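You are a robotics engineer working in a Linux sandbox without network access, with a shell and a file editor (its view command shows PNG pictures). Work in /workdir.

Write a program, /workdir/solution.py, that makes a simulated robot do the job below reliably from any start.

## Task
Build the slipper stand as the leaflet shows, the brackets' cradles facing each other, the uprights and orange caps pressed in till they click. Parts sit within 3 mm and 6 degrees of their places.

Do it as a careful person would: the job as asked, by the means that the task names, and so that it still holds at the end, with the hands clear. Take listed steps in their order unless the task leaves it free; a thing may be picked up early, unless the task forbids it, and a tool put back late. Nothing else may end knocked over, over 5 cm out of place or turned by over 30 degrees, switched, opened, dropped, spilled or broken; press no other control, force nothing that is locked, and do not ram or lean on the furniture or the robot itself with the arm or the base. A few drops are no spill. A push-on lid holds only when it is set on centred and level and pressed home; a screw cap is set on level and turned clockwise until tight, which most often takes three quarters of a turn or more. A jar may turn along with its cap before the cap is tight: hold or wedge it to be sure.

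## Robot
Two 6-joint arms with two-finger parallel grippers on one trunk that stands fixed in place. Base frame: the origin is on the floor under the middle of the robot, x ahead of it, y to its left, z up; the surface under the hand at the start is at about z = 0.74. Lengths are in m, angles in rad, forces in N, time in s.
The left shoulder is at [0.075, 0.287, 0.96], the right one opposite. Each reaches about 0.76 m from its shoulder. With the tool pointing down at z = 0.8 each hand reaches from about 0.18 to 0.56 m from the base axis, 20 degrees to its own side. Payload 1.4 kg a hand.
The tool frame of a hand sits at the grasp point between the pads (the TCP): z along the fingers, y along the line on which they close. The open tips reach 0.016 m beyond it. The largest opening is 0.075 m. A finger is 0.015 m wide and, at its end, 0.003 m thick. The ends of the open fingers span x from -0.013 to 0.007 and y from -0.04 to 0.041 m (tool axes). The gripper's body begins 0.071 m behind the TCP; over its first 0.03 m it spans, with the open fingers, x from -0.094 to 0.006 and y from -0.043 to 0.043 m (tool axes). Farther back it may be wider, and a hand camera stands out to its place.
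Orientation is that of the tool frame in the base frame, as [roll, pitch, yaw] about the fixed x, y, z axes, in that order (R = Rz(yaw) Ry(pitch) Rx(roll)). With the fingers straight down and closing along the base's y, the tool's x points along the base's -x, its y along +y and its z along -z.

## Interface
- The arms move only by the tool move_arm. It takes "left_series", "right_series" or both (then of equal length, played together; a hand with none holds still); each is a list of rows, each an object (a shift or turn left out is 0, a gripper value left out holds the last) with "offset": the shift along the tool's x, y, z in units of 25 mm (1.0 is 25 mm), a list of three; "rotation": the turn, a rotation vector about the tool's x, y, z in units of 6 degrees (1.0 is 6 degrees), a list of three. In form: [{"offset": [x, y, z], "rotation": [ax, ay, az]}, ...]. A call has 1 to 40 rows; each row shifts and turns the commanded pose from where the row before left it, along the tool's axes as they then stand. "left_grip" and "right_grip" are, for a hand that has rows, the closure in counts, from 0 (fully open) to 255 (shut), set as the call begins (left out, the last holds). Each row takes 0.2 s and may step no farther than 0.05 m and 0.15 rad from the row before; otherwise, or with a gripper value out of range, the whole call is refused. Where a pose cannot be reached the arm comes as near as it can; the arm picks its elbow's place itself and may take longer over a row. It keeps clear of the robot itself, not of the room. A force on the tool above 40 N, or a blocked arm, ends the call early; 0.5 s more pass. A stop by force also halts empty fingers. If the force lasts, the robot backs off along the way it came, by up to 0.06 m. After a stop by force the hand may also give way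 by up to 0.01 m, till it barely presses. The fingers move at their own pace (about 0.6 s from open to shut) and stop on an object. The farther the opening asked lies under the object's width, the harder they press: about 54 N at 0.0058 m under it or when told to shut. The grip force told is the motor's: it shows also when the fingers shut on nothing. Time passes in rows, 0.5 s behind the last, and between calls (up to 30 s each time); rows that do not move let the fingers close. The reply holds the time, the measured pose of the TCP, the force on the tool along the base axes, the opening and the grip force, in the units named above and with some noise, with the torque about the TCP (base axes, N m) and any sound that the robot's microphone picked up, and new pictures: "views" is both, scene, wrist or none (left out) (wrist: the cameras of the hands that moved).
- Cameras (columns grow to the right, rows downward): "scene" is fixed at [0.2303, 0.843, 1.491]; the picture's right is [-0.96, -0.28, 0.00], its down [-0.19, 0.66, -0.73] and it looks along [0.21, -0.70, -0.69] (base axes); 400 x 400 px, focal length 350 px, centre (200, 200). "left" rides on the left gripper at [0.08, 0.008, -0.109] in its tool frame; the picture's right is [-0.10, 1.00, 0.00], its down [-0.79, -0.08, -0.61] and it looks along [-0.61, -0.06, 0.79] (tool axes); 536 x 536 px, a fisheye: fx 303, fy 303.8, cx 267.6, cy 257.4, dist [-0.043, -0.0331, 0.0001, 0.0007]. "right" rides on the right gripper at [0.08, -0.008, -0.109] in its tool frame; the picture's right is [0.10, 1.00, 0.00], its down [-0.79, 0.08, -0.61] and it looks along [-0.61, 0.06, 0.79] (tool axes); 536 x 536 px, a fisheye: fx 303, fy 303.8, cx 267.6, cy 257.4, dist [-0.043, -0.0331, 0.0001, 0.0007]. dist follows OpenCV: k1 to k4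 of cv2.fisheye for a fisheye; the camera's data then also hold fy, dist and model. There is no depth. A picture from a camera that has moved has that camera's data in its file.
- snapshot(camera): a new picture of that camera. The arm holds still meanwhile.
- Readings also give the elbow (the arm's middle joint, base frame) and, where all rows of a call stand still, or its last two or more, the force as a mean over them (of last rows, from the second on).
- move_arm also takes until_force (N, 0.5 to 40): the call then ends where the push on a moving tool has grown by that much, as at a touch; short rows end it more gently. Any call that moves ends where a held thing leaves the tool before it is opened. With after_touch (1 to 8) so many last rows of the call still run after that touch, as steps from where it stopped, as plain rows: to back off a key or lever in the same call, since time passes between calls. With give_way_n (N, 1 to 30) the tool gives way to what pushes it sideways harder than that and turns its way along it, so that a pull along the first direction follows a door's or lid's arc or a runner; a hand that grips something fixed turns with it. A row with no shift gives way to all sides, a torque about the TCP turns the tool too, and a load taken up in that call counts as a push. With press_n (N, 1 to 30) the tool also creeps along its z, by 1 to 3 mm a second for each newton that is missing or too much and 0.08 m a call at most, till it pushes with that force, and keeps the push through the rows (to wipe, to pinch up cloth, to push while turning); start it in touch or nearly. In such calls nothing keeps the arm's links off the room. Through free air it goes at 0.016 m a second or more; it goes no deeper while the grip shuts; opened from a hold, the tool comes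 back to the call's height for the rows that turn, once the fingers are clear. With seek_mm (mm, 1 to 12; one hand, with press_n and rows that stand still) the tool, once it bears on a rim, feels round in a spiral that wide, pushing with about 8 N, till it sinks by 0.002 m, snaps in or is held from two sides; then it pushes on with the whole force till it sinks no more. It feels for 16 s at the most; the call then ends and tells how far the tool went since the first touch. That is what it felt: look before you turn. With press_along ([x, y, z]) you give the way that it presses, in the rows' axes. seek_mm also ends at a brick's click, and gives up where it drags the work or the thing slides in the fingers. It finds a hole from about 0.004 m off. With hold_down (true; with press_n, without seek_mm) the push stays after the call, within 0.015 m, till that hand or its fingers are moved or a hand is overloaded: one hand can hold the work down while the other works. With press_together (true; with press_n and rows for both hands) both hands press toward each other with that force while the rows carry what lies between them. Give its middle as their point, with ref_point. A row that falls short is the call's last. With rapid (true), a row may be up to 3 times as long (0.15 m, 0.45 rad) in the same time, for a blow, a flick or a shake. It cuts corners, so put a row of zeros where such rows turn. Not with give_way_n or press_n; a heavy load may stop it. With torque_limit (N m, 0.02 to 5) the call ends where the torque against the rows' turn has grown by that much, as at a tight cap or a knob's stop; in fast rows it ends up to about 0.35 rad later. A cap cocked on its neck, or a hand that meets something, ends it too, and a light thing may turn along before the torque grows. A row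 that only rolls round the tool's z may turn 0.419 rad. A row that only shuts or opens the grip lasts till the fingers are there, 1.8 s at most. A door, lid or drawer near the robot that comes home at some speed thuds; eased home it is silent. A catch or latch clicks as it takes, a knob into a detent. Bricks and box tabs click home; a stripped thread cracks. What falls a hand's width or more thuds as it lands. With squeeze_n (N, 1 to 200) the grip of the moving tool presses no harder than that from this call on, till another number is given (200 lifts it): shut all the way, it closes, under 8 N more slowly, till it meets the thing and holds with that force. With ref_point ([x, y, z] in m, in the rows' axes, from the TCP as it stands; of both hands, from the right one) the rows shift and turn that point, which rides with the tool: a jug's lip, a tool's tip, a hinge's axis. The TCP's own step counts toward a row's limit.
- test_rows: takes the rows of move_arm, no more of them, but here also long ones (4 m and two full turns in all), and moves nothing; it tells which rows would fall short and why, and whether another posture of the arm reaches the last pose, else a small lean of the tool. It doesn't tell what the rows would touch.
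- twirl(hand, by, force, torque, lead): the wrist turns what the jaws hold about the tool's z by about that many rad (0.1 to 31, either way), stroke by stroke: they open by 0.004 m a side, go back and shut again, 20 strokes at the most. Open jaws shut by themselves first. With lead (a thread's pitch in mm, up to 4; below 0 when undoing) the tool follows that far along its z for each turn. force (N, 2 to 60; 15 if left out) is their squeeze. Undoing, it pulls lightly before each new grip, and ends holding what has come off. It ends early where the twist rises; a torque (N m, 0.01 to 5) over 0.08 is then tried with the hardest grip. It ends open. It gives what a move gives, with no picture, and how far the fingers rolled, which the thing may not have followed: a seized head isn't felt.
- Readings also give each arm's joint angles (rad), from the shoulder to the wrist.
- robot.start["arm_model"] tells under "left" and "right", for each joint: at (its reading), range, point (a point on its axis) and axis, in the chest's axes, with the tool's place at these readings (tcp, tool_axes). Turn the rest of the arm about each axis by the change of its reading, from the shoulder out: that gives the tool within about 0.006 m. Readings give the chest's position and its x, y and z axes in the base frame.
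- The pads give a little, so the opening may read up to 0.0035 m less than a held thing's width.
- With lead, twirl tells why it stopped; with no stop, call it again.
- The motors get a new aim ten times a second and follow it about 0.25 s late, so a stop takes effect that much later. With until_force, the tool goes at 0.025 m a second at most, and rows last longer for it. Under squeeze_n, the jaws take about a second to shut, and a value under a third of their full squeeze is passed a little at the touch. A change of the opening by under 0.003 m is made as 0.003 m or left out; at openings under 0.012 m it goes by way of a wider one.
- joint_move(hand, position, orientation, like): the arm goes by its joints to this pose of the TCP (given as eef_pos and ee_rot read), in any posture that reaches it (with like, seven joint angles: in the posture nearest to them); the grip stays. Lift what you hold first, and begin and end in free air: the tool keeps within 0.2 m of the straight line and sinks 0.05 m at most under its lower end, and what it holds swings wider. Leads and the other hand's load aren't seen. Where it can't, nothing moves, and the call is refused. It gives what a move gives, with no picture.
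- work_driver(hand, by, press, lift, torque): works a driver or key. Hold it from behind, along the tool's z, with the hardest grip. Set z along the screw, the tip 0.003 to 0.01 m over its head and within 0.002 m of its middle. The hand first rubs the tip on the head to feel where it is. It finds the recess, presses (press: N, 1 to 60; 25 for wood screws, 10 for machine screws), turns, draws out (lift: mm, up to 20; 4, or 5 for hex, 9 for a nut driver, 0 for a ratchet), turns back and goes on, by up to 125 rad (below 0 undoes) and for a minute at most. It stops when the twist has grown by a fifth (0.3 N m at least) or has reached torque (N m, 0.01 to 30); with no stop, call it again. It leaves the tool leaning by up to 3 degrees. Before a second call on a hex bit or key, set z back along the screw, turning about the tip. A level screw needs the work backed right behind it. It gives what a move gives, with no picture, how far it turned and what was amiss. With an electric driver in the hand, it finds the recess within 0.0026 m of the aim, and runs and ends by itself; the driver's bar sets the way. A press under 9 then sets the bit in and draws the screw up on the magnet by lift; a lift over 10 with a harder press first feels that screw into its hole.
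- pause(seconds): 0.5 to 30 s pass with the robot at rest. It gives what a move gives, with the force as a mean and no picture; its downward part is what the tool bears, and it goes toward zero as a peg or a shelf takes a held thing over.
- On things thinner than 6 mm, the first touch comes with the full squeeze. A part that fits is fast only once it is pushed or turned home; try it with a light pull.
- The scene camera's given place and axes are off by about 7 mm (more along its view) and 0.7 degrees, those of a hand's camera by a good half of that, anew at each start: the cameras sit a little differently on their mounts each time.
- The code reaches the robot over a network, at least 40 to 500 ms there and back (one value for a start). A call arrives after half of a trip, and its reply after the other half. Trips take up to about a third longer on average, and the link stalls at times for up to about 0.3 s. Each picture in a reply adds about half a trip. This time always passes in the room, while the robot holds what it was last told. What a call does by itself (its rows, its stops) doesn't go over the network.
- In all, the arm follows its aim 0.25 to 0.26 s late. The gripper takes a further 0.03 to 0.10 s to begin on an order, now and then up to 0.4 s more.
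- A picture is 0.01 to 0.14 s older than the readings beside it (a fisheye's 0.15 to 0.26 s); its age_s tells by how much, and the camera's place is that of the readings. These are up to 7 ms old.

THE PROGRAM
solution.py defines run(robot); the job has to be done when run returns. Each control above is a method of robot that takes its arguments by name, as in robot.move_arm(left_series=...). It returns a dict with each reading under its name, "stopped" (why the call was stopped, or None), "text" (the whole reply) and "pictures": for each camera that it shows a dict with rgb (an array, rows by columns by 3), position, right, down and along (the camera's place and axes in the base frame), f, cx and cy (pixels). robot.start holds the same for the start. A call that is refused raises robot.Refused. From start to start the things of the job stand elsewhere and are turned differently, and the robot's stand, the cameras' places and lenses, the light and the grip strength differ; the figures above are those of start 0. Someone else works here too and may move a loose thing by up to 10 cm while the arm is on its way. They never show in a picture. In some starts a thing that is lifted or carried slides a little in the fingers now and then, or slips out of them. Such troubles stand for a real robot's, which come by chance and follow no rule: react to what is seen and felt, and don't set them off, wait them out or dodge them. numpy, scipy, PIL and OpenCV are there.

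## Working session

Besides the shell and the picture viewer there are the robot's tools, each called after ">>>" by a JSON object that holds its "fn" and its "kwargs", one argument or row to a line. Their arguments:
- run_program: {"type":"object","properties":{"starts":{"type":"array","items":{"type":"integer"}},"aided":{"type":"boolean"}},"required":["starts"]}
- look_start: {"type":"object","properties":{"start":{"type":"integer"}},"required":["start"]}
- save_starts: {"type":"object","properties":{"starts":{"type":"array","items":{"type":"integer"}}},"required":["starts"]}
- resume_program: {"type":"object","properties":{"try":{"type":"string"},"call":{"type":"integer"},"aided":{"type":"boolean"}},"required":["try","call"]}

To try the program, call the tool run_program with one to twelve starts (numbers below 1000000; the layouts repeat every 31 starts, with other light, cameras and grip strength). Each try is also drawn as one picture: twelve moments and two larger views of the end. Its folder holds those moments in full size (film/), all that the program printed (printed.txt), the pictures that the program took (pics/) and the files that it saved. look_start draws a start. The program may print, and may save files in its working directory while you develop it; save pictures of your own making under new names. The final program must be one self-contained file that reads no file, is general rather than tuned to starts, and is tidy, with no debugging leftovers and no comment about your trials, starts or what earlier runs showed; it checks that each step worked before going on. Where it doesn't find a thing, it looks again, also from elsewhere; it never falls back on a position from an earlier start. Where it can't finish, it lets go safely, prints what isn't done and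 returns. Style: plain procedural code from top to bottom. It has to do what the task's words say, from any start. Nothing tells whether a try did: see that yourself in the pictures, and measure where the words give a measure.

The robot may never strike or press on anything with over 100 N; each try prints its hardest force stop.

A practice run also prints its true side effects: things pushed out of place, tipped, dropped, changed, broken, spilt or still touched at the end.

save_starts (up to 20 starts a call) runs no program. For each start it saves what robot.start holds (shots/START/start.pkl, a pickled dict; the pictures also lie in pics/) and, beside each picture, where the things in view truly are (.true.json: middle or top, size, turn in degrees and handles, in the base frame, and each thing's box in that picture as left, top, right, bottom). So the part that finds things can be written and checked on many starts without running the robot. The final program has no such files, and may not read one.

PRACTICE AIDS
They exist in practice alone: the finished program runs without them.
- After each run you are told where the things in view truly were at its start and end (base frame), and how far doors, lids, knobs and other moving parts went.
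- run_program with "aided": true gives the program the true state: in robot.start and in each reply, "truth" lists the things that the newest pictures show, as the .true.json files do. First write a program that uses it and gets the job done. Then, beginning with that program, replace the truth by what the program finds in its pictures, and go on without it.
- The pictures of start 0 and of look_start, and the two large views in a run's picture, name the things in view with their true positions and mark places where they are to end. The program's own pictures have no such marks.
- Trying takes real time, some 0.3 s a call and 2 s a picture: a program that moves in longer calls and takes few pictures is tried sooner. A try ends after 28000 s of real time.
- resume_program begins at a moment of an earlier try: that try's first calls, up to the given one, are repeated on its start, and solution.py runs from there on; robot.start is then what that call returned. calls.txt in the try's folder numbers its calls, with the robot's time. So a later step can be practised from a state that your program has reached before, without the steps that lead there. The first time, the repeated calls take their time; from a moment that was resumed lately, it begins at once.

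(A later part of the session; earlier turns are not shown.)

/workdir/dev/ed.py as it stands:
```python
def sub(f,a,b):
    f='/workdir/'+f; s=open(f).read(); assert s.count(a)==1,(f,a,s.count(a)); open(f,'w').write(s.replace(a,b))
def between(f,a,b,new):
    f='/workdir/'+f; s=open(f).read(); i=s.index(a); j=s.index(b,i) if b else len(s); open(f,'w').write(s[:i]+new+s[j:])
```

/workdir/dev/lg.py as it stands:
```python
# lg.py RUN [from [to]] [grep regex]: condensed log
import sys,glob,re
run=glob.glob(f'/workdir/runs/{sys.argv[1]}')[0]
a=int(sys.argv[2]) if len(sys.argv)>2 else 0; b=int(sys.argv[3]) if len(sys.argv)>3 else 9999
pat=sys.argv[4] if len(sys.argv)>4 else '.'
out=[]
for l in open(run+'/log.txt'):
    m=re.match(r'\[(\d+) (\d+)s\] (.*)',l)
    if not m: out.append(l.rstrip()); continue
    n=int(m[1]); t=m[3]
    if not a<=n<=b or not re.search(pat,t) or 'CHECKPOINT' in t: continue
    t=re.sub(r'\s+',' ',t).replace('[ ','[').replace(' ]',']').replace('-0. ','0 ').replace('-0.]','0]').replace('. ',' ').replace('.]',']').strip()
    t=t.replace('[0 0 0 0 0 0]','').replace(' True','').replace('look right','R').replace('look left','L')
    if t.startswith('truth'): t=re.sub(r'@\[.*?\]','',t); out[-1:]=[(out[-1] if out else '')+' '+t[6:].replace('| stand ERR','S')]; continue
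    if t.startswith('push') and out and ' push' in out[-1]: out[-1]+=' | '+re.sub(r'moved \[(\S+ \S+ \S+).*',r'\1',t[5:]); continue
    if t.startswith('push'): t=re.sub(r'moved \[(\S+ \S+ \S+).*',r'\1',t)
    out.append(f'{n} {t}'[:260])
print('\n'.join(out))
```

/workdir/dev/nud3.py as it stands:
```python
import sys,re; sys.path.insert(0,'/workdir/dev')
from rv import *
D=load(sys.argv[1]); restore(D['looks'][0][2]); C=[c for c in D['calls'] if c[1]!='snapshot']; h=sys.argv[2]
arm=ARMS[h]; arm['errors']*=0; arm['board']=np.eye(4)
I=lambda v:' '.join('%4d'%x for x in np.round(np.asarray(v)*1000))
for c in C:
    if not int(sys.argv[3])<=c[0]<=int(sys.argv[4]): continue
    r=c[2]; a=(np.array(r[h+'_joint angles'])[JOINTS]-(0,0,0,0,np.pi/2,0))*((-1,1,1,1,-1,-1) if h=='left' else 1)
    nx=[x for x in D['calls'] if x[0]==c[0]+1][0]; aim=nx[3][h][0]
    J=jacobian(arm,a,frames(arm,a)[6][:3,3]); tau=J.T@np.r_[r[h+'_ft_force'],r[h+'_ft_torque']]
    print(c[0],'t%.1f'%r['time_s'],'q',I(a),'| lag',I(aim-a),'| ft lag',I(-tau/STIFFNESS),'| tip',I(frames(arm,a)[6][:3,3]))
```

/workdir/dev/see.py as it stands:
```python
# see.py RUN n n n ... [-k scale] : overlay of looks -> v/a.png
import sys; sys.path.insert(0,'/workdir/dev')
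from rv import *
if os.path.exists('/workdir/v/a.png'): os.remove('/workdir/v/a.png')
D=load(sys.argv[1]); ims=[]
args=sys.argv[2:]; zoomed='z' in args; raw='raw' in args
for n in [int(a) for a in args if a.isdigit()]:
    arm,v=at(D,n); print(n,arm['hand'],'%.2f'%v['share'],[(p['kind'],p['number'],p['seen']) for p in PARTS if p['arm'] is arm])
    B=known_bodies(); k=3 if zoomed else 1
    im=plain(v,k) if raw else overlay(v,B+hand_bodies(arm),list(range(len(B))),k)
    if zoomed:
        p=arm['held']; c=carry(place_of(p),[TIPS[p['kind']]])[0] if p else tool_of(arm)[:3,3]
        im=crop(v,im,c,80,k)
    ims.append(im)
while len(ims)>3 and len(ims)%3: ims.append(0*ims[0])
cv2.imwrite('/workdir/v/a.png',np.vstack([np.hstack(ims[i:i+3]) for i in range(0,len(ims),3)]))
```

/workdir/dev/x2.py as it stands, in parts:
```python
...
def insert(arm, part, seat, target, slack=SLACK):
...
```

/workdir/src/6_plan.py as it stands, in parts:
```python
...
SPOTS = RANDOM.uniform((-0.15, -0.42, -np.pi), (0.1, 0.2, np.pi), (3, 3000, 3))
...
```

>>> {"fn": "run_program", "kwargs": {
  "starts": [0,1,2,4,15,26],
  "aided": true
}}

```text
start 0: the program ran to its end; ended at 1389 s after 796 calls; force stops 0; side effects: none; picture: runs/016_start0/film.png
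truly, at the start (base frame, m): side bracket middle [0.618, -0.089, 0.752], turned 5.0 degrees; side bracket middle [0.455, -0.114, 0.772], turned 90.0 degrees; shelf rod middle [0.42, 0.381, 0.768], turned 0.0 degrees; shelf rod middle [0.42, 0.436, 0.768], turned 0.0 degrees; shelf rod middle [0.42, 0.491, 0.768], turned 0.0 degrees; shelf rod middle [0.42, 0.546, 0.768], turned 0.0 degrees; upright tube middle [0.455, -0.185, 0.827], turned -90.0 degrees; upright tube middle [0.455, -0.245, 0.827], turned -90.0 degrees; upright tube middle [0.535, -0.185, 0.827], turned -90.0 degrees; upright tube middle [0.535, -0.245, 0.827], turned -90.0 degrees; corner cap middle [0.396, -0.195, 0.764], turned 113.0 degrees; corner cap middle [0.343, -0.085, 0.764], turned 58.0 degrees; corner cap middle [0.336, -0.179, 0.764], turned 24.0 degrees; corner cap middle [0.277, -0.136, 0.764], turned -152.0 degrees; slipper stand bottom middle [0.45, 0.16, 0.775], turned -90.0 degrees; slipper stand board middle [0.42, 0.16, 0.755], turned -90.0 degrees
truly, at the end (base frame, m): side bracket middle [0.447, 0.312, 0.928], turned -91.0 degrees; side bracket middle [0.444, 0.013, 0.928], turned 89.0 degrees; shelf rod middle [0.383, 0.164, 0.929], turned -91.0 degrees; shelf rod middle [0.509, 0.163, 0.929], turned -91.0 degrees; shelf rod middle [0.467, 0.163, 0.929], turned -91.0 degrees; shelf rod middle [0.425, 0.164, 0.929], turned -91.0 degrees; upright tube middle [0.543, 0.312, 0.853], turned -35.0 degrees; upright tube middle [0.353, 0.314, 0.853], turned -23.0 degrees; upright tube middle [0.349, 0.014, 0.853], turned -58.0 degrees; upright tube middle [0.539, 0.012, 0.853], turned -63.0 degrees; corner cap middle [0.352, 0.314, 0.95], turned 178.0 degrees; corner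 cap middle [0.539, 0.011, 0.95], turned 49.0 degrees; corner cap middle [0.542, 0.312, 0.95], turned 76.0 degrees; corner cap middle [0.349, 0.014, 0.95], turned -23.0 degrees; slipper stand bottom middle [0.446, 0.163, 0.775], turned -91.0 degrees; slipper stand board middle [0.42, 0.16, 0.755], turned -90.0 degrees
The stand is built.

start 1: the program ran to its end; ended at 236 s after 164 calls; force stops 0; side effects: rack upright is still touched; picture: runs/016_start1/film.png
truly, at the start (base frame, m): side bracket middle [0.455, -0.155, 0.772], turned -90.0 degrees; side bracket middle [0.455, -0.214, 0.772], turned 90.0 degrees; shelf rod middle [0.42, 0.281, 0.768], turned 0.0 degrees; shelf rod middle [0.42, 0.336, 0.768], turned 0.0 degrees; shelf rod middle [0.42, 0.391, 0.768], turned 0.0 degrees; shelf rod middle [0.42, 0.446, 0.768], turned 0.0 degrees; upright tube middle [0.455, -0.285, 0.827], turned -90.0 degrees; upright tube middle [0.455, -0.345, 0.827], turned -90.0 degrees; upright tube middle [0.535, -0.285, 0.827], turned -90.0 degrees; upright tube middle [0.535, -0.345, 0.827], turned -90.0 degrees; corner cap middle [0.317, -0.186, 0.764], turned 38.0 degrees; corner cap middle [0.404, -0.314, 0.764], turned -165.0 degrees; corner cap middle [0.332, -0.363, 0.764], turned 177.0 degrees; corner cap middle [0.316, -0.293, 0.764], turned 69.0 degrees; slipper stand bottom middle [0.45, 0.06, 0.775], turned -90.0 degrees; slipper stand board middle [0.42, 0.06, 0.755], turned -90.0 degrees
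truly, at the end (base frame, m): side bracket middle [0.455, -0.155, 0.772], turned -90.0 degrees; side bracket middle [0.455, -0.214, 0.772], turned 90.0 degrees; shelf rod middle [0.42, 0.281, 0.768], turned 0.0 degrees; shelf rod middle [0.42, 0.336, 0.768], turned 0.0 degrees; shelf rod middle [0.42, 0.391, 0.768], turned 0.0 degrees; shelf rod middle [0.42, 0.446, 0.768], turned 0.0 degrees; upright tube middle [0.455, -0.285, 0.827], turned -90.0 degrees; upright tube middle [0.548, 0.217, 0.885], turned -72.0 degrees; upright tube middle [0.535, -0.285, 0.827], turned -90.0 degrees; upright tube middle [0.535, -0.345, 0.827], turned -90.0 degrees; corner cap middle [0.317, -0.186, 0.764], turned 38.0 degrees; corner cap middle [0.404, -0.314, 0.764], turned -165.0 degrees; corner cap middle [0.332, -0.363, 0.764], turned 177.0 degrees; corner cap middle [0.316, -0.293, 0.764], turned 69.0 degrees; slipper stand bottom middle [0.449, 0.059, 0.775], turned -90.0 degrees; slipper stand board middle [0.42, 0.06, 0.755], turned -90.0 degrees
ion.py", line 1066, in half_way_seats
    for rest, spots in zip(rests + [as_it_lies] * (kind != 'tube' or as_it_lies[2, 2] < 0.5), SPOTS):
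                                   ~~~~~~~~~~~~~^~~~~~~~~~~~~~~~~~~~~~~~~~~~~~~~~~~~~~~~~~~~
TypeError: can't multiply sequence by non-int of type 'numpy.bool'

start 2: the program ran to its end; ended at 793 s after 300 calls; force stops 0; side effects: none; picture: runs/016_start2/film.png
truly, at the start (base frame, m): side bracket middle [0.238, -0.239, 0.768], turned 8.0 degrees; side bracket middle [0.455, -0.164, 0.772], turned 90.0 degrees; shelf rod middle [0.42, 0.331, 0.768], turned 0.0 degrees; shelf rod middle [0.42, 0.386, 0.768], turned 0.0 degrees; shelf rod middle [0.42, 0.441, 0.768], turned 0.0 degrees; shelf rod middle [0.42, 0.496, 0.768], turned 0.0 degrees; upright tube middle [0.455, -0.235, 0.827], turned -90.0 degrees; upright tube middle [0.455, -0.295, 0.827], turned -90.0 degrees; upright tube middle [0.535, -0.235, 0.827], turned -90.0 degrees; upright tube middle [0.535, -0.295, 0.827], turned -90.0 degrees; corner cap middle [0.343, -0.121, 0.764], turned -32.0 degrees; corner cap middle [0.383, -0.208, 0.764], turned -115.0 degrees; corner cap middle [0.398, -0.285, 0.764], turned 45.0 degrees; corner cap middle [0.328, -0.262, 0.764], turned 35.0 degrees; slipper stand bottom middle [0.45, 0.11, 0.775], turned -90.0 degrees; slipper stand board middle [0.42, 0.11, 0.755], turned -90.0 degrees
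truly, at the end (base frame, m): side bracket middle [0.238, -0.239, 0.768], turned 8.0 degrees; side bracket middle [0.451, -0.038, 0.928], turned 89.0 degrees; shelf rod middle [0.42, 0.331, 0.768], turned 0.0 degrees; shelf rod middle [0.42, 0.386, 0.768], turned 0.0 degrees; shelf rod middle [0.42, 0.441, 0.768], turned 0.0 degrees; shelf rod middle [0.42, 0.496, 0.768], turned 0.0 degrees; upright tube middle [0.55, 0.26, 0.853], turned -44.0 degrees; upright tube middle [0.36, 0.262, 0.853], turned -27.0 degrees; upright tube middle [0.545, -0.04, 0.853], turned -71.0 degrees; corner cap middle [0.343, -0.121, 0.764], turned -32.0 degrees; corner cap middle [0.383, -0.208, 0.764], turned -115.0 degrees; corner cap middle [0.398, -0.285, 0.764], turned 45.0 degrees; corner cap middle [0.328, -0.262, 0.764], turned 35.0 degrees; slipper stand bottom middle [0.453, 0.111, 0.775], turned -91.0 degrees
Not fitted: the brackets, the rods, the caps.

start 4: the program ran to its end; ended at 56 s after 17 calls; force stops 0; side effects: none; picture: runs/016_start4/film.png
truly, at the start (base frame, m): side bracket middle [0.555, -0.256, 0.772], turned -90.0 degrees; side bracket middle [0.555, -0.314, 0.772], turned 90.0 degrees; shelf rod middle [0.52, 0.181, 0.768], turned 0.0 degrees; shelf rod middle [0.52, 0.236, 0.768], turned 0.0 degrees; shelf rod middle [0.52, 0.291, 0.768], turned 0.0 degrees; shelf rod middle [0.52, 0.346, 0.768], turned 0.0 degrees; upright tube middle [0.555, -0.385, 0.827], turned -90.0 degrees; upright tube middle [0.555, -0.445, 0.827], turned -90.0 degrees; upright tube middle [0.635, -0.385, 0.827], turned -90.0 degrees; upright tube middle [0.635, -0.445, 0.827], turned -90.0 degrees; corner cap middle [0.45, -0.358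, 0.764], turned 178.0 degrees; corner cap middle [0.495, -0.432, 0.764], turned 139.0 degrees; corner cap middle [0.409, -0.348, 0.764], turned 91.0 degrees; corner cap middle [0.438, -0.458, 0.764], turned 28.0 degrees
truly, at the end (base frame, m): side bracket middle [0.555, -0.256, 0.772], turned -90.0 degrees; side bracket middle [0.555, -0.314, 0.772], turned 90.0 degrees; shelf rod middle [0.52, 0.181, 0.768], turned 0.0 degrees; shelf rod middle [0.52, 0.236, 0.768], turned 0.0 degrees; shelf rod middle [0.52, 0.291, 0.768], turned 0.0 degrees; shelf rod middle [0.52, 0.346, 0.768], turned 0.0 degrees; upright tube middle [0.555, -0.385, 0.827], turned -90.0 degrees; upright tube middle [0.555, -0.445, 0.827], turned -90.0 degrees; upright tube middle [0.635, -0.385, 0.827], turned -90.0 degrees; upright tube middle [0.635, -0.445, 0.827], turned -90.0 degrees; corner cap middle [0.45, -0.358, 0.764], turned 178.0 degrees; corner cap middle [0.495, -0.432, 0.764], turned 139.0 degrees; corner cap middle [0.409, -0.348, 0.764], turned 91.0 degrees; corner cap middle [0.438, -0.458, 0.764], turned 28.0 degrees; slipper stand bottom middle [0.55, -0.04, 0.775], turned -90.0 degrees; slipper stand board middle [0.52, -0.04, 0.755], turned -90.0 degrees
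ion.py", line 1066, in half_way_seats
    for rest, spots in zip(rests + [as_it_lies] * (kind != 'tube' or as_it_lies[2, 2] < 0.5), SPOTS):
                                   ~~~~~~~~~~~~~^~~~~~~~~~~~~~~~~~~~~~~~~~~~~~~~~~~~~~~~~~~~
TypeError: can't multiply sequence by non-int of type 'numpy.bool'

start 15: the program ran to its end; ended at 526 s after 204 calls; force stops 0; side effects: none; picture: runs/016_start15/film.png
truly, at the start (base frame, m): side bracket middle [0.475, -0.466, 0.752], turned -87.0 degrees; side bracket middle [0.405, -0.264, 0.772], turned 90.0 degrees; shelf rod middle [0.37, 0.231, 0.768], turned 0.0 degrees; shelf rod middle [0.37, 0.286, 0.768], turned 0.0 degrees; shelf rod middle [0.37, 0.341, 0.768], turned 0.0 degrees; shelf rod middle [0.37, 0.396, 0.768], turned 0.0 degrees; upright tube middle [0.405, -0.335, 0.827], turned -90.0 degrees; upright tube middle [0.405, -0.395, 0.827], turned -90.0 degrees; upright tube middle [0.485, -0.335, 0.827], turned -90.0 degrees; upright tube middle [0.485, -0.395, 0.827], turned -90.0 degrees; corner cap middle [0.321, -0.36, 0.764], turned 79.0 degrees; corner cap middle [0.245, -0.275, 0.768], turned -90.0 degrees; corner cap middle [0.256, -0.362, 0.764], turned -79.0 degrees; corner cap middle [0.332, -0.407, 0.764], turned 106.0 degrees; slipper stand bottom middle [0.4, 0.01, 0.775], turned -90.0 degrees; slipper stand board middle [0.37, 0.01, 0.755], turned -90.0 degrees
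truly, at the end (base frame, m): side bracket middle [0.475, -0.466, 0.752], turned -87.0 degrees; side bracket middle [0.405, -0.264, 0.772], turned 90.0 degrees; shelf rod middle [0.37, 0.231, 0.768], turned 0.0 degrees; shelf rod middle [0.37, 0.286, 0.768], turned 0.0 degrees; shelf rod middle [0.37, 0.341, 0.768], turned 0.0 degrees; shelf rod middle [0.37, 0.396, 0.768], turned 0.0 degrees; upright tube middle [0.405, -0.395, 0.827], turned -78.0 degrees; upright tube middle [0.306, 0.161, 0.853], turned -23.0 degrees; upright tube middle [0.494, -0.14, 0.853], turned -47.0 degrees; corner cap middle [0.321, -0.36, 0.764], turned 79.0 degrees; corner cap middle [0.245, -0.275, 0.768], turned -90.0 degrees; corner cap middle [0.256, -0.362, 0.764], turned -79.0 degrees; corner cap middle [0.332, -0.407, 0.764], turned 106.0 degrees; blue football shirt middle [0.566, 0.55, 0.782], its own corners (two of the hem, then the upper outer ends) [[0.502, 0.557, 0.746], [0.581, 0.574, 0.745], [0.594, 0.476, 0.77], [0.511, 0.601, 0.745]], the middle of its top edge [0.659, 0.49, 0.746], 15% lying open; small laundry basket middle [0.565, 0.545, 0.782], turned -90.0 degrees; slipper stand leaflet middle [0.686, 0.094, 0.873], turned -84.0 degrees
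ion.py", line 1066, in half_way_seats
    for rest, spots in zip(rests + [as_it_lies] * (kind != 'tube' or as_it_lies[2, 2] < 0.5), SPOTS):
                                   ~~~~~~~~~~~~~^~~~~~~~~~~~~~~~~~~~~~~~~~~~~~~~~~~~~~~~~~~~
TypeError: can't multiply sequence by non-int of type 'numpy.bool'

start 26: the program ran to its end; ended at 58 s after 16 calls; force stops 0; side effects: none; picture: runs/016_start26/film.png
truly, at the start (base frame, m): side bracket middle [0.505, -0.156, 0.772], turned -90.0 degrees; side bracket middle [0.443, -0.311, 0.77], turned 178.0 degrees; shelf rod middle [0.47, 0.281, 0.768], turned 0.0 degrees; shelf rod middle [0.47, 0.336, 0.768], turned 0.0 degrees; shelf rod middle [0.47, 0.391, 0.768], turned 0.0 degrees; shelf rod middle [0.47, 0.446, 0.768], turned 0.0 degrees; upright tube middle [0.505, -0.285, 0.827], turned -90.0 degrees; upright tube middle [0.505, -0.345, 0.827], turned -90.0 degrees; upright tube middle [0.585, -0.285, 0.827], turned -90.0 degrees; upright tube middle [0.585, -0.345, 0.827], turned -90.0 degrees; corner cap middle [0.533, -0.242, 0.764], turned 93.0 degrees; corner cap middle [0.541, -0.301, 0.764], turned -47.0 degrees; corner cap middle [0.38, -0.212, 0.764], turned 71.0 degrees; corner cap middle [0.506, -0.455, 0.751], turned -164.0 degrees; slipper stand bottom middle [0.5, 0.06, 0.775], turned -90.0 degrees; slipper stand board middle [0.47, 0.06, 0.755], turned -90.0 degrees
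truly, at the end (base frame, m): side bracket middle [0.505, -0.156, 0.772], turned -90.0 degrees; side bracket middle [0.443, -0.311, 0.77], turned 178.0 degrees; shelf rod middle [0.47, 0.281, 0.768], turned 0.0 degrees; shelf rod middle [0.47, 0.336, 0.768], turned 0.0 degrees; shelf rod middle [0.47, 0.391, 0.768], turned 0.0 degrees; shelf rod middle [0.47, 0.446, 0.768], turned 0.0 degrees; upright tube middle [0.505, -0.285, 0.827], turned -90.0 degrees; upright tube middle [0.505, -0.345, 0.827], turned -90.0 degrees; upright tube middle [0.585, -0.285, 0.827], turned -90.0 degrees; upright tube middle [0.585, -0.345, 0.827], turned -90.0 degrees; corner cap middle [0.533, -0.242, 0.764], turned 93.0 degrees; corner cap middle [0.541, -0.301, 0.764], turned -47.0 degrees; corner cap middle [0.38, -0.212, 0.764], turned 71.0 degrees; corner cap middle [0.506, -0.455, 0.751], turned -164.0 degrees; slipper stand bottom middle [0.5, 0.06, 0.775], turned -90.0 degrees; slipper stand board middle [0.47, 0.06, 0.755], turned -90.0 degrees
ion.py", line 1066, in half_way_seats
    for rest, spots in zip(rests + [as_it_lies] * (kind != 'tube' or as_it_lies[2, 2] < 0.5), SPOTS):
                                   ~~~~~~~~~~~~~^~~~~~~~~~~~~~~~~~~~~~~~~~~~~~~~~~~~~~~~~~~~
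TypeError: can't multiply sequence by non-int of type 'numpy.bool'
```

```bash
cd /workdir && python - <<'E'
import sys; sys.path.insert(0,'dev')
from ed import *
sub('src/6_plan.py',"""    for rest, spots in zip(rests + [as_it_lies] * (kind != 'tube' or as_it_lies[2, 2] < 0.5), SPOTS):""",
"""    if kind != 'tube' or as_it_lies[2, 2] < 0.5:
        rests = rests + [as_it_lies]
    for rest, spots in zip(rests, SPOTS):""")
E
python dev/lg.py 016_start1 16 200 | cut -c1-250
```

```text
16 R 0.80 jump [0.3 -0.8 0] stand [0 0 0]
16 PICK_OUT 3 cpu 13 bracket10 [35, -275, 0, 0, 0, 10, 0, -10, 0]; bracket11 [35, -215, -1, 0, 0, 10, 0, 10, 0]; cap12 [-104, -353, 15, 0, 0, 10, 0, 10, 0]; cap13 [-103, -246, 15, 0, 0, 10, 0, 10, 0]; cap14 [-16, -374, 15, 0, 0, 10, 0, 10, 0]; cap15 
16 PLAN tube3 right cost 18.6 grasp [-2 -1 -13 -31 117 18] to [125 150 101 0 0 20] final cpu 1
18 travel right 31s miss [1.4 -0.4 2.8] q [-25 11 143 -20 -45 -34] w 0.0302
19 R 0.84 jump [-2 2 -2.1] stand [-0.1 0 0] | tube3 75/80 [0.2 0.2 -0.1 -0.1 0.1 0] tube3 ERR[0.2 0.2 -0.1] y-90.0 t0 S[0 0.1 0]
21 R 0.81 jump [-0.4 0.1 -1.2] stand [0 0 0] | tube3 57/64  tube3 ERR[0.2 0.2 -0.1] y-90.0 t0 S[0 0.1 0]
22 settle [1.7 -0.4 -0.4 0.1 -0.1 0] -> [1.7 -0.4 -0.4 0.1 -0.1 0] n 0
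26 settle [4.3 1.1 -5.6 0.1 -0.1 0] -> [-2.3 0.6 -0.8 0.5 0.4 0.8] n 4 False
28 PICK w 0.0119
29 R 0.80 jump [-0.8 0.4 -0.9] stand [0 0 0] | tube3 25/37 [0 0.4 0 -0.2 0 0.3] tube3 ERR[-0.1 0.3 -0.8] y-90.0 t1 S[0 0.1 0]
31 travel right 17s miss [0.6 1 -5.1] q [46 65 46 7 -3 -1] w 0.0119
32 R 0.88 jump [-1.2 -7.9 -7.1] stand [1 -2.3 0] | tube3 24/59 [0 -0.4 0 0.2 0 -0.3] tube3 ERR[-0.7 -3.6 -0.5] y-69.0 t1 S[1 -2.2 0]
34 R 0.82 jump [0.1 -0.1 -0.2] stand [0 -0.2 0] | tube3 36/55 [-0.1 0.2 0 -0.1 0 0.1] tube3 ERR[-0.7 -4.3 -0.4] y-69.0 t1 S[1 -2.4 0]
38 settle [3.2 0.3 -1.1 0.2 -0.4 -0.1] -> [0.8 1.8 1.5 0.4 -0.2 0.8] n 4
45 lower (1.1 1.1 -24.6) (0.3 -0.4 -23.7) (-1.2 -1.3 -22.7) (-2.0 -1.8 -22.8) (0.0 0.5 -20.0) (0.2 -0.2 -20.3) (0.4 -0.4 -19.9) end [0.4 -0.4 -19.9 0.3 -0.3 1] F [-6.8 -6.6 1.4]
46 push 5 -4.8 -5.6 -13.7 | 9 -1.8 1.9 -2.9
47 PRESS False
48 push 13 -2.1 -1.1 -4 | 16 -2.2 -0.3 -3.3 | 19! moved  F [1.8 0.6 17.8] w 0.0119
49 PRESS False
50 push 0 5.4 -1 5.8
51 R 0.71 jump [-0.4 0 -1.5] stand [0 0.2 0] | tube3 14/32 [0.1 -0.2 0 0.1 0 -0.1] tube3 ERR[-1 -2.9 -0.9] y-72.0 t2 S[2 -1.2 0]
53 R 0.79 jump [-0.3 -2.8 1] stand [0.2 -1.7 0.2] | tube3 32/60 [-0.4 0.1 -0.2 0 0 0] tube3 ERR[-0.9 -5.5 0.4] y-72.0 t2 S[3.2 -1.9 0]
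54 TEXT move_arm stopped in row 1 (right hand): the arm was blocked; the commanded pose is now the measured one
54 RESYNC right [0 -48 -39 -19 -21 -1]
56 settle [7.4 9 10 2.4 -2.1 1.3] -> [0.4 1.3 1.5 0.4 -0.3 1.3] n 3
61 lower (-0.4 -2.0 -28.5) (2.3 0.3 -23.3) (2.1 2.4 -20.8) (-1.7 1.4 -20.8) (-1.1 -0.5 -21.0) end [-1.1 -0.5 -21 0.3 0.1 0.9] F [-2 -1 0.8]
62 push 5 -0.9 2.5 0 | 9 -1.3 -0.3 -1.4
63 PRESS False
64 push 0 1.7 -1.4 1.5
65 R 0.82 jump [-0.3 -0.6 0.1] stand [0 -0.2 0] | tube3 37/60 [-0.1 0 0 0 0 0] tube3 ERR[-1 -5.9 1.3] y-72.0 t5 S[3.2 -2.1 0]
65 feel [0.2 0.1 -1.1] ERR[-0.8 -5.8 0.2]@[127 153 121] y-72.0 t5
67 R 0.79 jump [1.2 0.1 0] stand [-0.3 -0.3 0.1] | tube3 22/58  tube3 ERR[-0.9 -4.9 -0.2] y-72.0 t4 S[3 -2.4 0]
67 settle [-0.7 -1.4 -0.3 0.6 -0.1 0.6] -> [-0.7 -1.4 -0.3 0.6 -0.1 0.6] n 0
77 lower (-1.6 -1.3 -28.4) (0.1 1.5 -23.0) (2.1 2.0 -21.0) (3.2 -0.1 -21.6) (0.6 1.7 -20.6) (-3.5 -1.8 -24.9) (-0.4 -0.8 -21.9) (2.3 -1.0 -20.8) (1.3 -0.4 -20.6) (-1.5 -0.1 -20.2) end [-1.5 -0.1 -20.2 0.7 0.1 0.4] F [-4.1 -3.6 2.3]
78 push 5 -0.5 2.3 0.6 | 9 -1.2 1.1 -0.6
79 PRESS False
80 push 0 1.7 -2.2 1.4
81 R 0.82 jump [-1 -0.6 -0.7] stand [0.1 -0.2 0.1] | tube3 38/59 [-0.9 -0.1 -0.5 0.1 0 -0.1] tube3 ERR[-1.4 -6.7 -1.1] y-71.0 t5 S[2.1 -3.6 0]
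81 feel [-0.1 0.1 -1.7] ERR[-1.4 -6.5 -2.8]@[127 154 124] y-71.0 t5
83 R 0.81 jump [0 1.6 0.3] stand [0 -0.2 0] | tube3 31/63 [0 -0.2 0 0.1 0 -0.1] tube3 ERR[0.2 -5 -0.3] y-71.0 t4 S[2 -3.8 0]
85 settle [-2.4 -2.3 -2.3 0.7 0.6 0.3] -> [0.8 -0.9 -0.3 1 -0.4 0.6] n 2
93 lower (0.3 0.9 -27.4) (0.9 0.9 -26.3) (0.3 0.1 -21.5) (-2.5 -3.4 -24.6) (-1.9 -2.1 -23.7) (1.1 1.8 -20.1) (0.5 1.4 -20.7) (-1.9 -4.3 -24.9) end [-1.9 -4.3 -24.9 0.1 -0.1 1.6] F [0.7 -0.8 1]
94 push 5 -2.5 0.3 -5 | 9 -0.2 0.6 -0.6
95 PRESS False
96 push 0 1.5 -3.2 0.3
97 R 0.82 jump [0.1 -0.9 -0.7] stand [-0.2 -0.1 0.1] | tube3 24/53  tube3 ERR[-1 -5.8 -1] y-73.0 t4 S[1.9 -3.8 0]
97 feel [-0.1 0.4 1.2] ERR[-1.1 -5.4 0.2]@[128 153 121] y-73.0 t4
99 R 0.85 jump [0.2 0.8 0] stand [-0.1 0.1 0] | tube3 25/59  tube3 ERR[0.4 -4.5 0.8] y-73.0 t4 S[1.8 -3.8 0]
100 settle [-3.8 -3.6 -4.4 0 -0.3 1.7] -> [-1.3 -1.2 -1.8 0.6 -0.9 1.7] n 1
109 lower (1.1 0.7 -24.4) (2.9 2.1 -21.3) (1.3 -0.4 -23.3) (0.6 0.5 -22.2) (0.1 1.6 -19.9) (-2.5 -2.1 -22.0) (-2.9 -0.5 -20.0) (-2.6 -1.6 -20.5) (-2.1 -1.4 -20.7) end [-2.1 -1.4 -20.7 0.6 -0.9 1.6] F [6.8 6.9 -0.3]
110 push 5 -1.4 1.5 -0.3 | 9 -1.1 1.7 -0.1
111 PRESS False
112 push 0 0.4 -2.7 -0.3
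113 R 0.83 jump [0.4 -0.8 -0.2] stand [-0.2 -0.1 0.1] | tube3 27/51 [-0.3 -0.1 -0.2 0 0 -0.1] tube3 ERR[-1 -4.5 0.2] y-73.0 t3 S[1.6 -3.9 0]
113 feel [0 0.3 -0.1] ERR[-1 -4.2 0.2]@[127 152 121] y-73.0 t3
115 R 0.83 jump [-0.2 0.2 -0.3] stand [0 -0.1 0] | tube3 26/59  tube3 ERR[-0.6 -4.7 -0.4] y-73.0 t3 S[1.6 -3.9 0]
115 settle [-1.4 -0.8 3.9 0.5 -0.8 1.6] -> [-1.4 -0.8 3.9 0.5 -0.8 1.6] n 0
125 lower (-1.7 -1.1 -27.5) (-1.1 -1.0 -27.3) (0.9 2.0 -23.3) (2.6 2.2 -21.4) (1.8 -1.1 -22.3) (-0.2 -0.1 -22.4) (0.4 -0.3 -22.0) (0.2 0.6 -20.1) (0.6 -0.7 -20.1) (-0.5 -0.2 -19.8) end [-0.5 -0.2 -19.8 1.3 -0.3 -0.1] F [-5.3 -4.8 2.5]
126 push 5 0.2 2.3 0.8 | 9 -1.2 0.9 -0.6
127 PRESS False
128 push 0 1 -2.1 1.5
129 R 0.84 jump [-0.3 -0.9 -1.1] stand [0 0.2 0] | tube3 39/51 [-0.1 0.1 0 0 0 0] tube3 ERR[-1.8 -6.2 -5.6] y-71.0 t4 S[1.6 -3.8 0]
129 feel [0.1 0.2 -0.2] ERR[-1.7 -6 -5.8]@[126 155 127] y-71.0 t4
131 R 0.87 jump [-0.3 0.6 0.8] stand [-0.1 0 0] | tube3 32/58 [0 -0.3 0 0.1 0 -0.1] tube3 ERR[0.1 -4.2 0.2] y-71.0 t4 S[1.5 -3.7 0]
135 settle [-2.3 -4.9 -9.7 0.5 0.7 -0.1] -> [0.1 1.8 1.6 1.2 -0.7 1.2] n 4
144 lower (-2.7 -3.1 -30.5) (-0.7 -0.7 -25.4) (-1.0 -0.7 -25.4) (-1.0 -0.5 -25.1) (2.7 3.5 -20.5) (0.2 0.4 -22.0) (-0.7 -0.5 -20.0) (-1.9 -1.4 -20.0) (-3.4 -3.9 -20.3) end [-3.4 -3.9 -20.3 -0.4 -0.3 1.7] F [0.7 0.9 4.5]
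145 push 5 -0.9 2.2 0.4 | 9 -0.3 0.8 -0.5
146 PRESS False
147 push 0 2.1 -2.2 2.3
148 R 0.83 jump [-0.4 -0.3 -1.5] stand [0 0 0] | tube3 31/59 [0.6 0.1 0.3 0 0 0] tube3 ERR[-1.3 -5.3 -2.6] y-73.0 t5 S[1.5 -3.7 0]
148 feel [-0.1 0.1 -0.2] ERR[-1.5 -5.2 -2.8]@[131 155 124] y-73.0 t5
150 R 0.81 jump [0.3 0.5 1.2] stand [-0.1 -0.2 0] | tube3 23/60  tube3 ERR[-0.2 -3.7 -0.8] y-73.0 t5 S[1.4 -3.8 0]
152 settle [-8.5 -4.3 -1.7 -0.9 0.2 1.7] -> [-0.6 -0.1 1.4 0.2 -1.2 0.3] n 2
159 lower (4.3 1.4 -21.1) (-0.1 2.0 -21.4) (0.2 1.2 -21.3) (2.2 -0.3 -21.0) (-0.2 0.4 -18.9) (-2.5 -0.6 -19.0) (-2.9 -2.7 -19.2) end [-2.9 -2.7 -19.2 -0.3 -0.6 0.2] F [1.6 1.3 2.1]
160 push 5 -0.8 2.2 0.4 | 9 -1 0.9 -0.6
161 PRESS False
162 push 0 2.7 -1.8 3.5
163 R 0.82 jump [-0.3 0 -1] stand [0 0 0] | tube3 38/60 [-0.8 -0.2 -0.5 0.1 0 -0.1] tube3 ERR[-0.5 -4.8 -1.5] y-72.0 t5 S[1.5 -3.8 0]
163 feel [-0.2 0.2 -2.3] ERR[-0.7 -4.6 -3.8]@[127 156 125] y-72.0 t5
164 PUT False
164 Traceback (most recent call last):
  File "solution.py", line 1788, in _run
    try: old(Proxy(robot))
         ~~~^^^^^^^^^^^^^^
  File "solution.py", line 1623, in run
    while steps and fit_all(steps[0]):
                    ~~~~~~~^^^^^^^^^^
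  File "solution.py", line 1777, in _fit_all
    return old(kind)
  File "solution.py", line 1578, in fit_all
    make_move(move)
    ~~~~~~~~~^^^^^^
  File "solution.py", line 1726, in _make_move
    checkpoint('move%d' % len(DBG['checks'])); old(move); say('MOVED', name(move['part']), 'clicked' * move['part']['clicked'], 'fresh' * move['part']['fresh']); dump()
                                               ~~~^^^^^^
  File "solution.py", line 1496, in make_move
    set_aside(arm, [home])
    ~~~~~~~~~^^^^^^^^^^^^^
  File "solution.py", line 1477, in set_aside
    for _, seat in sorted((suited(arm, s) for s in seats + half_way_seats(part)), key=first)[:3]:
                                                           ~~~~~~~~~~~~~~^^^^^^
  File "solution.py", line 1066, in half_way_seats
    for rest, spots in zip(rests + [as_it_lies] * (kind != 'tube' or as_it_lies[2, 2] < 0.5), SPOTS):
                                   ~~~~~~~~~~~~~^~~~~~~~~~~~~~~~~~~~~~~~~~~~~~~~~~~~~~~~~~~~
TypeError: can't multiply sequence by non-int of type 'numpy.bool'
```

```bash
cd /workdir && python dev/lg.py 016_start15 0 300 | cut -c1-230 | tail -75
```

```text
170 travel right 13s miss [1.2 0.8 2.6] q [-10 28 84 65 -4 12] w 0.0308
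171 R 0.75 jump [-0.2 -0.1 0.7] stand [0 0 0]
172 travel right 6s miss [0 0.9 0.8] q [-1 37 80 71 13 -58] w 0.0308
173 R 0.76 jump [1 0 -0.2] stand [0 0 0]
173 PICK_OUT 2 cpu 2 tube3 [35, -405, 75, 0, 0, 10, 0, 10, 0];
173 SEARCH
173 PLAN tube3 right cost 10.2 grasp [1 1 -12 55 -151 10] to [-66 -148 101 0 0 40] final cpu 0
174 travel right 8s miss [-0.9 0 0] q [-22 19 94 65 -4 -41] w 0.0308
175 R 0.66 jump [-0.7 -1.1 0.5] stand [0 -0.1 0]
176 travel right 5s miss [-0.7 -1.7 -1.1] q [0 11 103 63 -4 -29] w 0.0308
177 R 0.74 jump [0.1 0.6 0.1] stand [0 -0.3 0.1]
177 LOST tube3
177 PICK_OUT 2 cpu 2 tube3 None;
177 INSPECT tube3 [([113, -419, 76, 0, 0, 10, 0, 10, 0], 0), ([114, -421, 63, 0, 0, -10, 1, -10, 0], 0), ([115, -405, 75, -10, 0, 0, 0, 10, 0], 0)]
178 travel right 6s miss [4.9 0.8 0.3] q [-4 25 88 64 -4 -23] w 0.0308
179 R 0.72 jump [0.7 -0.1 0.4] stand [-0.1 0.1 0]
180 travel right 4s miss [0.6 -0.9 0] q [-10 37 74 73 3 -48] w 0.0308
181 R 0.71 jump [0.3 -0.8 0] stand [0.1 -0.1 0]
181 PICK_OUT 2 cpu 2 tube3 None;
182 travel right 8s miss [1.4 0.5 0.8] q [6 29 93 59 16 -82] w 0.0308
183 R 0.78 jump [-0.8 0 -0.6] stand [0 0 0]
183 PICK_OUT 3 cpu 3 tube3 None;
184 travel right 7s miss [-1.2 0 -0.8] q [2 19 107 65 10 -45] w 0.0308
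185 R 0.75 jump [1.3 0.6 -0.4] stand [0 0 0]
185 PICK_OUT 3 cpu 3 tube3 None;
186 travel right 9s miss [1.8 -0.3 -1.5] q [9 40 66 72 -4 -19] w 0.0308
187 R 0.70 jump [-0.2 -0.9 0.2] stand [0 0.1 0]
187 PICK_OUT 3 cpu 3 tube3 None;
188 travel right 10s miss [1.2 2 -0.2] q [24 14 107 65 0 -24] w 0.0308
189 R 0.76 jump [0.7 0.2 0.2] stand [0 0 0]
189 PICK_OUT 3 cpu 2 tube3 None;
190 travel right 7s miss [0.8 -0.4 0.3] q [28 35 72 61 -8 -20] w 0.0308
191 R 0.86 jump [-1 -1.2 0.3] stand [-0.1 -0.2 0]
191 PICK_OUT 3 cpu 2 tube3 None;
192 travel right 7s miss [-1.1 -0.8 1.7] q [57 25 92 67 2 -41] w 0.0308
193 R 0.95 jump [0.1 0.4 0.4] stand [0 0 0]
193 PICK_OUT 3 cpu 1 tube3 None;
194 travel right 6s miss [1.4 0.8 0.5] q [42 41 64 52 -7 -6] w 0.0308
195 R 0.97 jump [-1.6 -1.4 -0.6] stand [0 -0.4 0]
195 PICK_OUT 3 cpu 1 tube3 None;
196 travel right 7s miss [-2.7 -1.1 1.3] q [42 33 80 63 -15 94] w 0.0308
197 R 0.93 jump [0.1 -1.3 -0.1] stand [0.1 0.5 0]
197 PICK_OUT 3 cpu 1 tube3 None;
199 travel left 17s miss [3.3 0.1 -1.1] q [13 38 79 70 19 -72] w 0.0298
200 L 0.87 jump [0.3 -0.1 -0.8] stand [-0.1 0.1 0]
200 PICK_OUT 3 cpu 1 tube3 None;
201 travel left 8s miss [0.6 0 0.3] q [-10 7 113 62 0 -36] w 0.0298
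202 L 0.92 jump [-0.5 0.1 0.8] stand [0 -0.2 0]
202 PICK_OUT 3 cpu 1 tube3 None;
203 travel left 9s miss [-0.6 -1.2 0.8] q [35 41 74 72 18 -70] w 0.0298
204 L 0.89 jump [1 -0.6 -0.1] stand [0 0 0]
204 PICK_OUT 3 cpu 1 tube3 [150, 456, 58, 10, 0, -1, 0, 10, 0];
204 SEARCH
204 Traceback (most recent call last):
  File "solution.py", line 1788, in _run
    try: old(Proxy(robot))
         ~~~^^^^^^^^^^^^^^
  File "solution.py", line 1623, in run
    while steps and fit_all(steps[0]):
                    ~~~~~~~^^^^^^^^^^
  File "solution.py", line 1777, in _fit_all
    return old(kind)
  File "solution.py", line 1574, in fit_all
    move = best_move(known, seats[0])
  File "solution.py", line 1721, in _best_move
    t = time.process_time(); m = old(parts, goal)
                                 ~~~^^^^^^^^^^^^^
  File "solution.py", line 1111, in best_move
    best = min(best, next_move(move['part'], goal, half_way_seats(move['part'])), key=lambda m: m['cost'])
                                                   ~~~~~~~~~~~~~~^^^^^^^^^^^^^^
  File "solution.py", line 1066, in half_way_seats
    for rest, spots in zip(rests + [as_it_lies] * (kind != 'tube' or as_it_lies[2, 2] < 0.5), SPOTS):
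                                   ~~~~~~~~~~~~~^~~~~~~~~~~~~~~~~~~~~~~~~~~~~~~~~~~~~~~~~~~~
TypeError: can't multiply sequence by non-int of type 'numpy.bool'
```

```bash
cd /workdir && python dev/lg.py 016_start15 100 171 | cut -c1-230; python dev/nud3.py 016_start1 right 44 58
```

```text
100 travel right 4s miss [-0.6 -0.9 -2.1] q [-37 20 101 67 -20 53] w 0.0311
101 R 0.77 jump [1.4 -1.3 0.4] stand [0 0.1 0]
101 LOST tube3
101 PICK_OUT 2 cpu 1 tube3 None;
101 INSPECT tube3 [([122, -346, 75, 0, 0, -10, 0, -10, 0], 0), ([122, -347, 62, 0, 0, 10, 0, 10, 0], 0), ([115, -345, 75, -10, 0, 0, 0, 10, 0], 0)]
102 travel right 6s miss [4.8 -1 1.9] q [-14 26 88 64 -4 38] w 0.0311
103 R 0.79 jump [0.6 0.3 0.5] stand [-0.1 0.2 0]
104 travel right 5s miss [19 -37.2 -0.9] q [-15 28 85 71 -10 -43] w 0.0302
105 R 0.64 jump [0.3 0.5 0.6] stand [-0.1 -0.1 0]
105 PICK_OUT 2 cpu 2 tube3 None;
106 travel right 11s miss [2 -1.7 -1.9] q [-40 42 71 72 -23 70] w 0.0311
107 R 0.62 jump [0.6 -0.2 -1] stand [0 0 0]
107 PICK_OUT 3 cpu 2 tube3 None;
108 travel right 9s miss [-1.1 1 0] q [-31 24 94 69 -6 10] w 0.0311
109 R 0.70 jump [1.3 -0.5 0.3] stand [0 0.1 0]
109 PICK_OUT 3 cpu 2 tube3 None;
110 travel right 10s miss [2.1 0.2 1.6] q [13 33 77 67 -4 -55] w 0.0311
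111 R 0.76 jump [0.4 0.7 0.4] stand [-0.2 0.1 -0.1]
111 PICK_OUT 3 cpu 2 tube3 None;
112 travel right 8s miss [-0.4 1.1 -0.5] q [1 17 103 66 -8 23] w 0.0311
113 R 0.86 jump [1.5 0.7 -0.1] stand [-0.1 0.2 0]
113 PICK_OUT 3 cpu 2 tube3 None;
114 travel right 8s miss [-2.8 0.4 -0.8] q [12 43 64 72 -14 84] w 0.0311
115 R 0.96 jump [0.7 0.2 0.3] stand [0.1 0.1 -0.1]
115 PICK_OUT 3 cpu 2 tube3 None;
116 travel right 9s miss [0.6 0.5 -0.1] q [43 20 95 62 -5 4] w 0.0311
117 R 0.89 jump [0.3 0.6 0.1] stand [0 -0.1 0]
117 PICK_OUT 3 cpu 2 tube3 None;
119 travel left 16s miss [0.5 2 -0.9] q [-31 43 60 68 2 13] w 0.0298
120 L 0.94 jump [-0.7 0.9 -3.1] stand [0.1 0.1 0]
120 PICK_OUT 3 cpu 2 tube3 None;
121 travel left 7s miss [-0.8 0.4 1.7] q [-39 25 89 67 1 -35] w 0.0298
122 L 0.86 jump [-0.4 0.9 -0.3] stand [0 0.1 0]
122 PICK_OUT 3 cpu 2 tube3 None;
123 travel left 9s miss [-1.2 -1.2 -0.2] q [-33 35 83 68 -19 80] w 0.0298
124 L 0.91 jump [0.3 -1 -0.8] stand [-0.1 0 0]
124 PICK_OUT 3 cpu 2 tube3 None;
125 travel left 8s miss [0.9 -1.4 0.6] q [-16 24 94 73 1 -2] w 0.0298
126 L 0.92 jump [1 0.3 0] stand [0 0 0]
126 PICK_OUT 3 cpu 2 tube3 None;
127 travel left 7s miss [-0.1 -0.4 1.3] q [-11 34 85 66 -20 82] w 0.0298
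128 L 0.94 jump [-0.4 -0.9 -0.4] stand [0 0 0]
128 PICK_OUT 3 cpu 2 tube3 None;
129 travel left 8s miss [0.6 -1.4 -0.9] q [15 8 111 62 -1 20] w 0.0298
130 L 0.82 jump [-0.3 -0.5 0.9] stand [0.1 0.1 0]
130 PICK_OUT 3 cpu 2 tube3 None;
130 SEARCH False
130 PLAN tube5 right cost 11.1 grasp [0 1 -12 93 -133 16] to [124 -149 101 0 0 50] final cpu 0
133 travel right 20s miss [2.1 -0.9 0.5] q [-1 47 70 67 14 -68] w 0.0281
134 R 0.82 jump [0.1 0.7 -0.7] stand [0 0 0] | tube5 33/40 [-0.2 0 0 0 -0.1 0] tube5 ERR[-0.2 0 0] y-90.0 t0 S[-0.2 0.3 0]
136 R 0.78 jump [-0.1 0.5 -0.3] stand [0.2 0.1 0] | tube5 48/53 [-0.1 -0.2 0 0.1 0 0] tube5 ERR[-0.2 -0.2 0] y-90.0 t0 S[0 0.4 0]
138 settle [-0.2 0 -3.4 -0.1 -0.3 -0.2] -> [0.7 0.4 -0.7 0.2 -0.4 -0.2] n 1
142 settle [0.4 -0.6 -6.6 0.2 -0.4 -0.2] -> [2.5 0.3 1.2 0.5 -1 0.5] n 4 False
144 PICK w 0.0119
145 R 0.81 jump [0.5 0.6 -0.7] stand [0 0 0] | tube5 21/25 [0 0.4 0.1 0.1 0 0] tube5 ERR[-0.4 0.6 1.5] y-90.0 t0 S[0 0.4 0]
146 travel right 4s miss [0.2 2.6 2.9] q [32 47 68 66 16 -81] w 0.0118
147 R 0.89 jump [-0.4 0.3 0.4] stand [-0.1 0 0] | tube5 19/21 [0 -0.2 0 -0.1 0 0] tube5 ERR[-1.1 0.9 2] y-45.0 t1 S[-0.1 0.3 0]
149 R 0.88 jump [-0.3 -0.2 -0.3] stand [0 0.1 0] | tube5 19/20 [0 -0.1 0 0.1 0 0] tube5 ERR[-0.4 1 1.4] y-45.0 t0 S[-0.1 0.4 0]
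149 settle [0.2 0 -1.9 0 -0.5 0.1] -> [0.2 0 -1.9 0 -0.5 0.1] n 0
159 lower (2.1 0.8 -24.0) (0.4 -0.9 -23.3) (1.3 -0.0 -19.8) (0.4 -0.3 -19.0) (1.8 0.1 -11.1) (0.9 -0.2 -9.8) (0.8 -0.3 -4.6) (0.5 -0.2 -2.6) (0.7 0.9 -2.3) (0.1 2.0 -2.0) end [0.1 2 -2 1.8 0.7 2.4] F [-5.7 -1.8 7.1]
160 push 5 -0.1 1 -0.3 | 9 0 1.4 -0.2
161 PRESS False
162 push 13 0.2 -1 -0.4
163 TEXT move_arm heard: snap
163 push 16 0 0 -1.4
163 PRESS
164 push 0 -0.5 -3.3 1.9
164 PUT
165 push 0 0 1.3 0.1
168 R 0.88 jump [0.4 1.2 -0.7] stand [-0.1 -0.1 0] | tube5 21/21 [-0.3 -0.1 0 -0.1 0 0] tube5 ERR[-0.1 0.9 0] y-47.0 t0 S[-0.2 0.3 0]
168 MOVED tube5 clicked fresh
170 travel right 13s miss [1.2 0.8 2.6] q [-10 28 84 65 -4 12] w 0.0308
171 R 0.75 jump [-0.2 -0.1 0.7] stand [0 0 0]
  File "solution.py", line 1788, in _run
    try: old(Proxy(robot))
         ~~~^^^^^^^^^^^^^^
  File "solution.py", line 1623, in run
    while steps and fit_all(steps[0]):
                    ~~~~~~~^^^^^^^^^^
  File "solution.py", line 1777, in _fit_all
    return old(kind)
  File "solution.py", line 1574, in fit_all
    move = best_move(known, seats[0])
  File "solution.py", line 1721, in _best_move
    t = time.process_time(); m = old(parts, goal)
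                                 ~~~^^^^^^^^^^^^^
  File "solution.py", line 1111, in best_move
    best = min(best, next_move(move['part'], goal, half_way_seats(move['part'])), key=lambda m: m['cost'])
                                                   ~~~~~~~~~~~~~~^^^^^^^^^^^^^^
  File "solution.py", line 1066, in half_way_seats
    for rest, spots in zip(rests + [as_it_lies] * (kind != 'tube' or as_it_lies[2, 2] < 0.5), SPOTS):
                                   ~~~~~~~~~~~~~^~~~~~~~~~~~~~~~~~~~~~~~~~~~~~~~~~~~~~~~~~~~
TypeError: can't multiply sequence by non-int of type 'numpy.bool'

44 t121.3 q  813 1194  763   96  -47   14 | lag    2   31  -17  -19   12   15 | ft lag   -1   13    4   -8    9    2 | tip  540  220  870
45 t122.1 q  813 1194  764   94  -47   10 | lag    2   35  -18  -17   12  -16 | ft lag   -4    1  -15 -118   14  -10 | tip  540  220  870
46 t123.2 q  812 1206  773  115  -51   10 | lag    1   62   26   93    4    1 | ft lag   -7   31   19   63   13   -2 | tip  536  215  854
47 t124.2 q  813 1213  777  112  -53   12 | lag    0  100   50  178    8   -3 | ft lag    2  115   74  236    0   -2 | tip  535  215  848
48 t125.3 q  815 1216  785  110  -54   12 | lag    1  136   66  244   12   -3 | ft lag   -1  123   75  230   15   -3 | tip  532  215  843
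49 t126.3 q  817 1220  789  113  -54   12 | lag    0  158   85  291   14   -4 | ft lag    8  149   96  319   -3   -2 | tip  530  215  838
50 t128.1 q  813 1204  787   96  -51   12 | lag    4    9  -13   11   -6    0 | ft lag   10   24   12   19  -16    4 | tip  536  216  853
52 t131.7 q  810 1183  750  162  -51   10 | lag    0  -44  -40   35   -3   -1 | ft lag    0  -24  -13  -30    2    2 | tip  537  214  871
54 t133.4 q  810 1187  750  117  -51   10 | lag    0    0    0   -1    0    0 | ft lag    1  -13  -12  -53    0    4 | tip  541  218  877
55 t134.3 q  810 1187  749  117  -51   10 | lag    0    0    1   -1    0    0 | ft lag   -1   11    7   26    2   -2 | tip  541  219  877
56 t135.1 q  810 1187  750  115  -53   12 | lag    0    0    0  -17  -22   -2 | ft lag    3   -4   -3  -15  -10    1 | tip  541  219  877
57 t136.1 q  812 1189  750  101  -58   16 | lag   -2   35    0  -14  -17   17 | ft lag   -3   19   12   36    1    1 | tip  541  222  879
58 t136.9 q  812 1192  752  115  -60    5 | lag   -2   34   -2   17  -15  -17 | ft lag   -2   -4  -14  -99    5   -5 | tip  539  220  873
```

```bash
cd /workdir && python dev/see.py 016_start1 29 32 34 51 53 65
```

```text
29 right 0.80 [('tube', 3, (np.int64(37), np.float64(25.0)))]
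32 right 0.86 [('tube', 3, (np.int64(59), np.float64(25.0)))]
34 right 0.82 [('tube', 3, (np.int64(55), np.float64(36.0)))]
51 right 0.71 [('tube', 3, (np.int64(32), np.float64(14.0)))]
53 right 0.79 [('tube', 3, (np.int64(60), np.float64(32.0)))]
65 right 0.82 [('tube', 3, (np.int64(60), np.float64(37.0)))]
```

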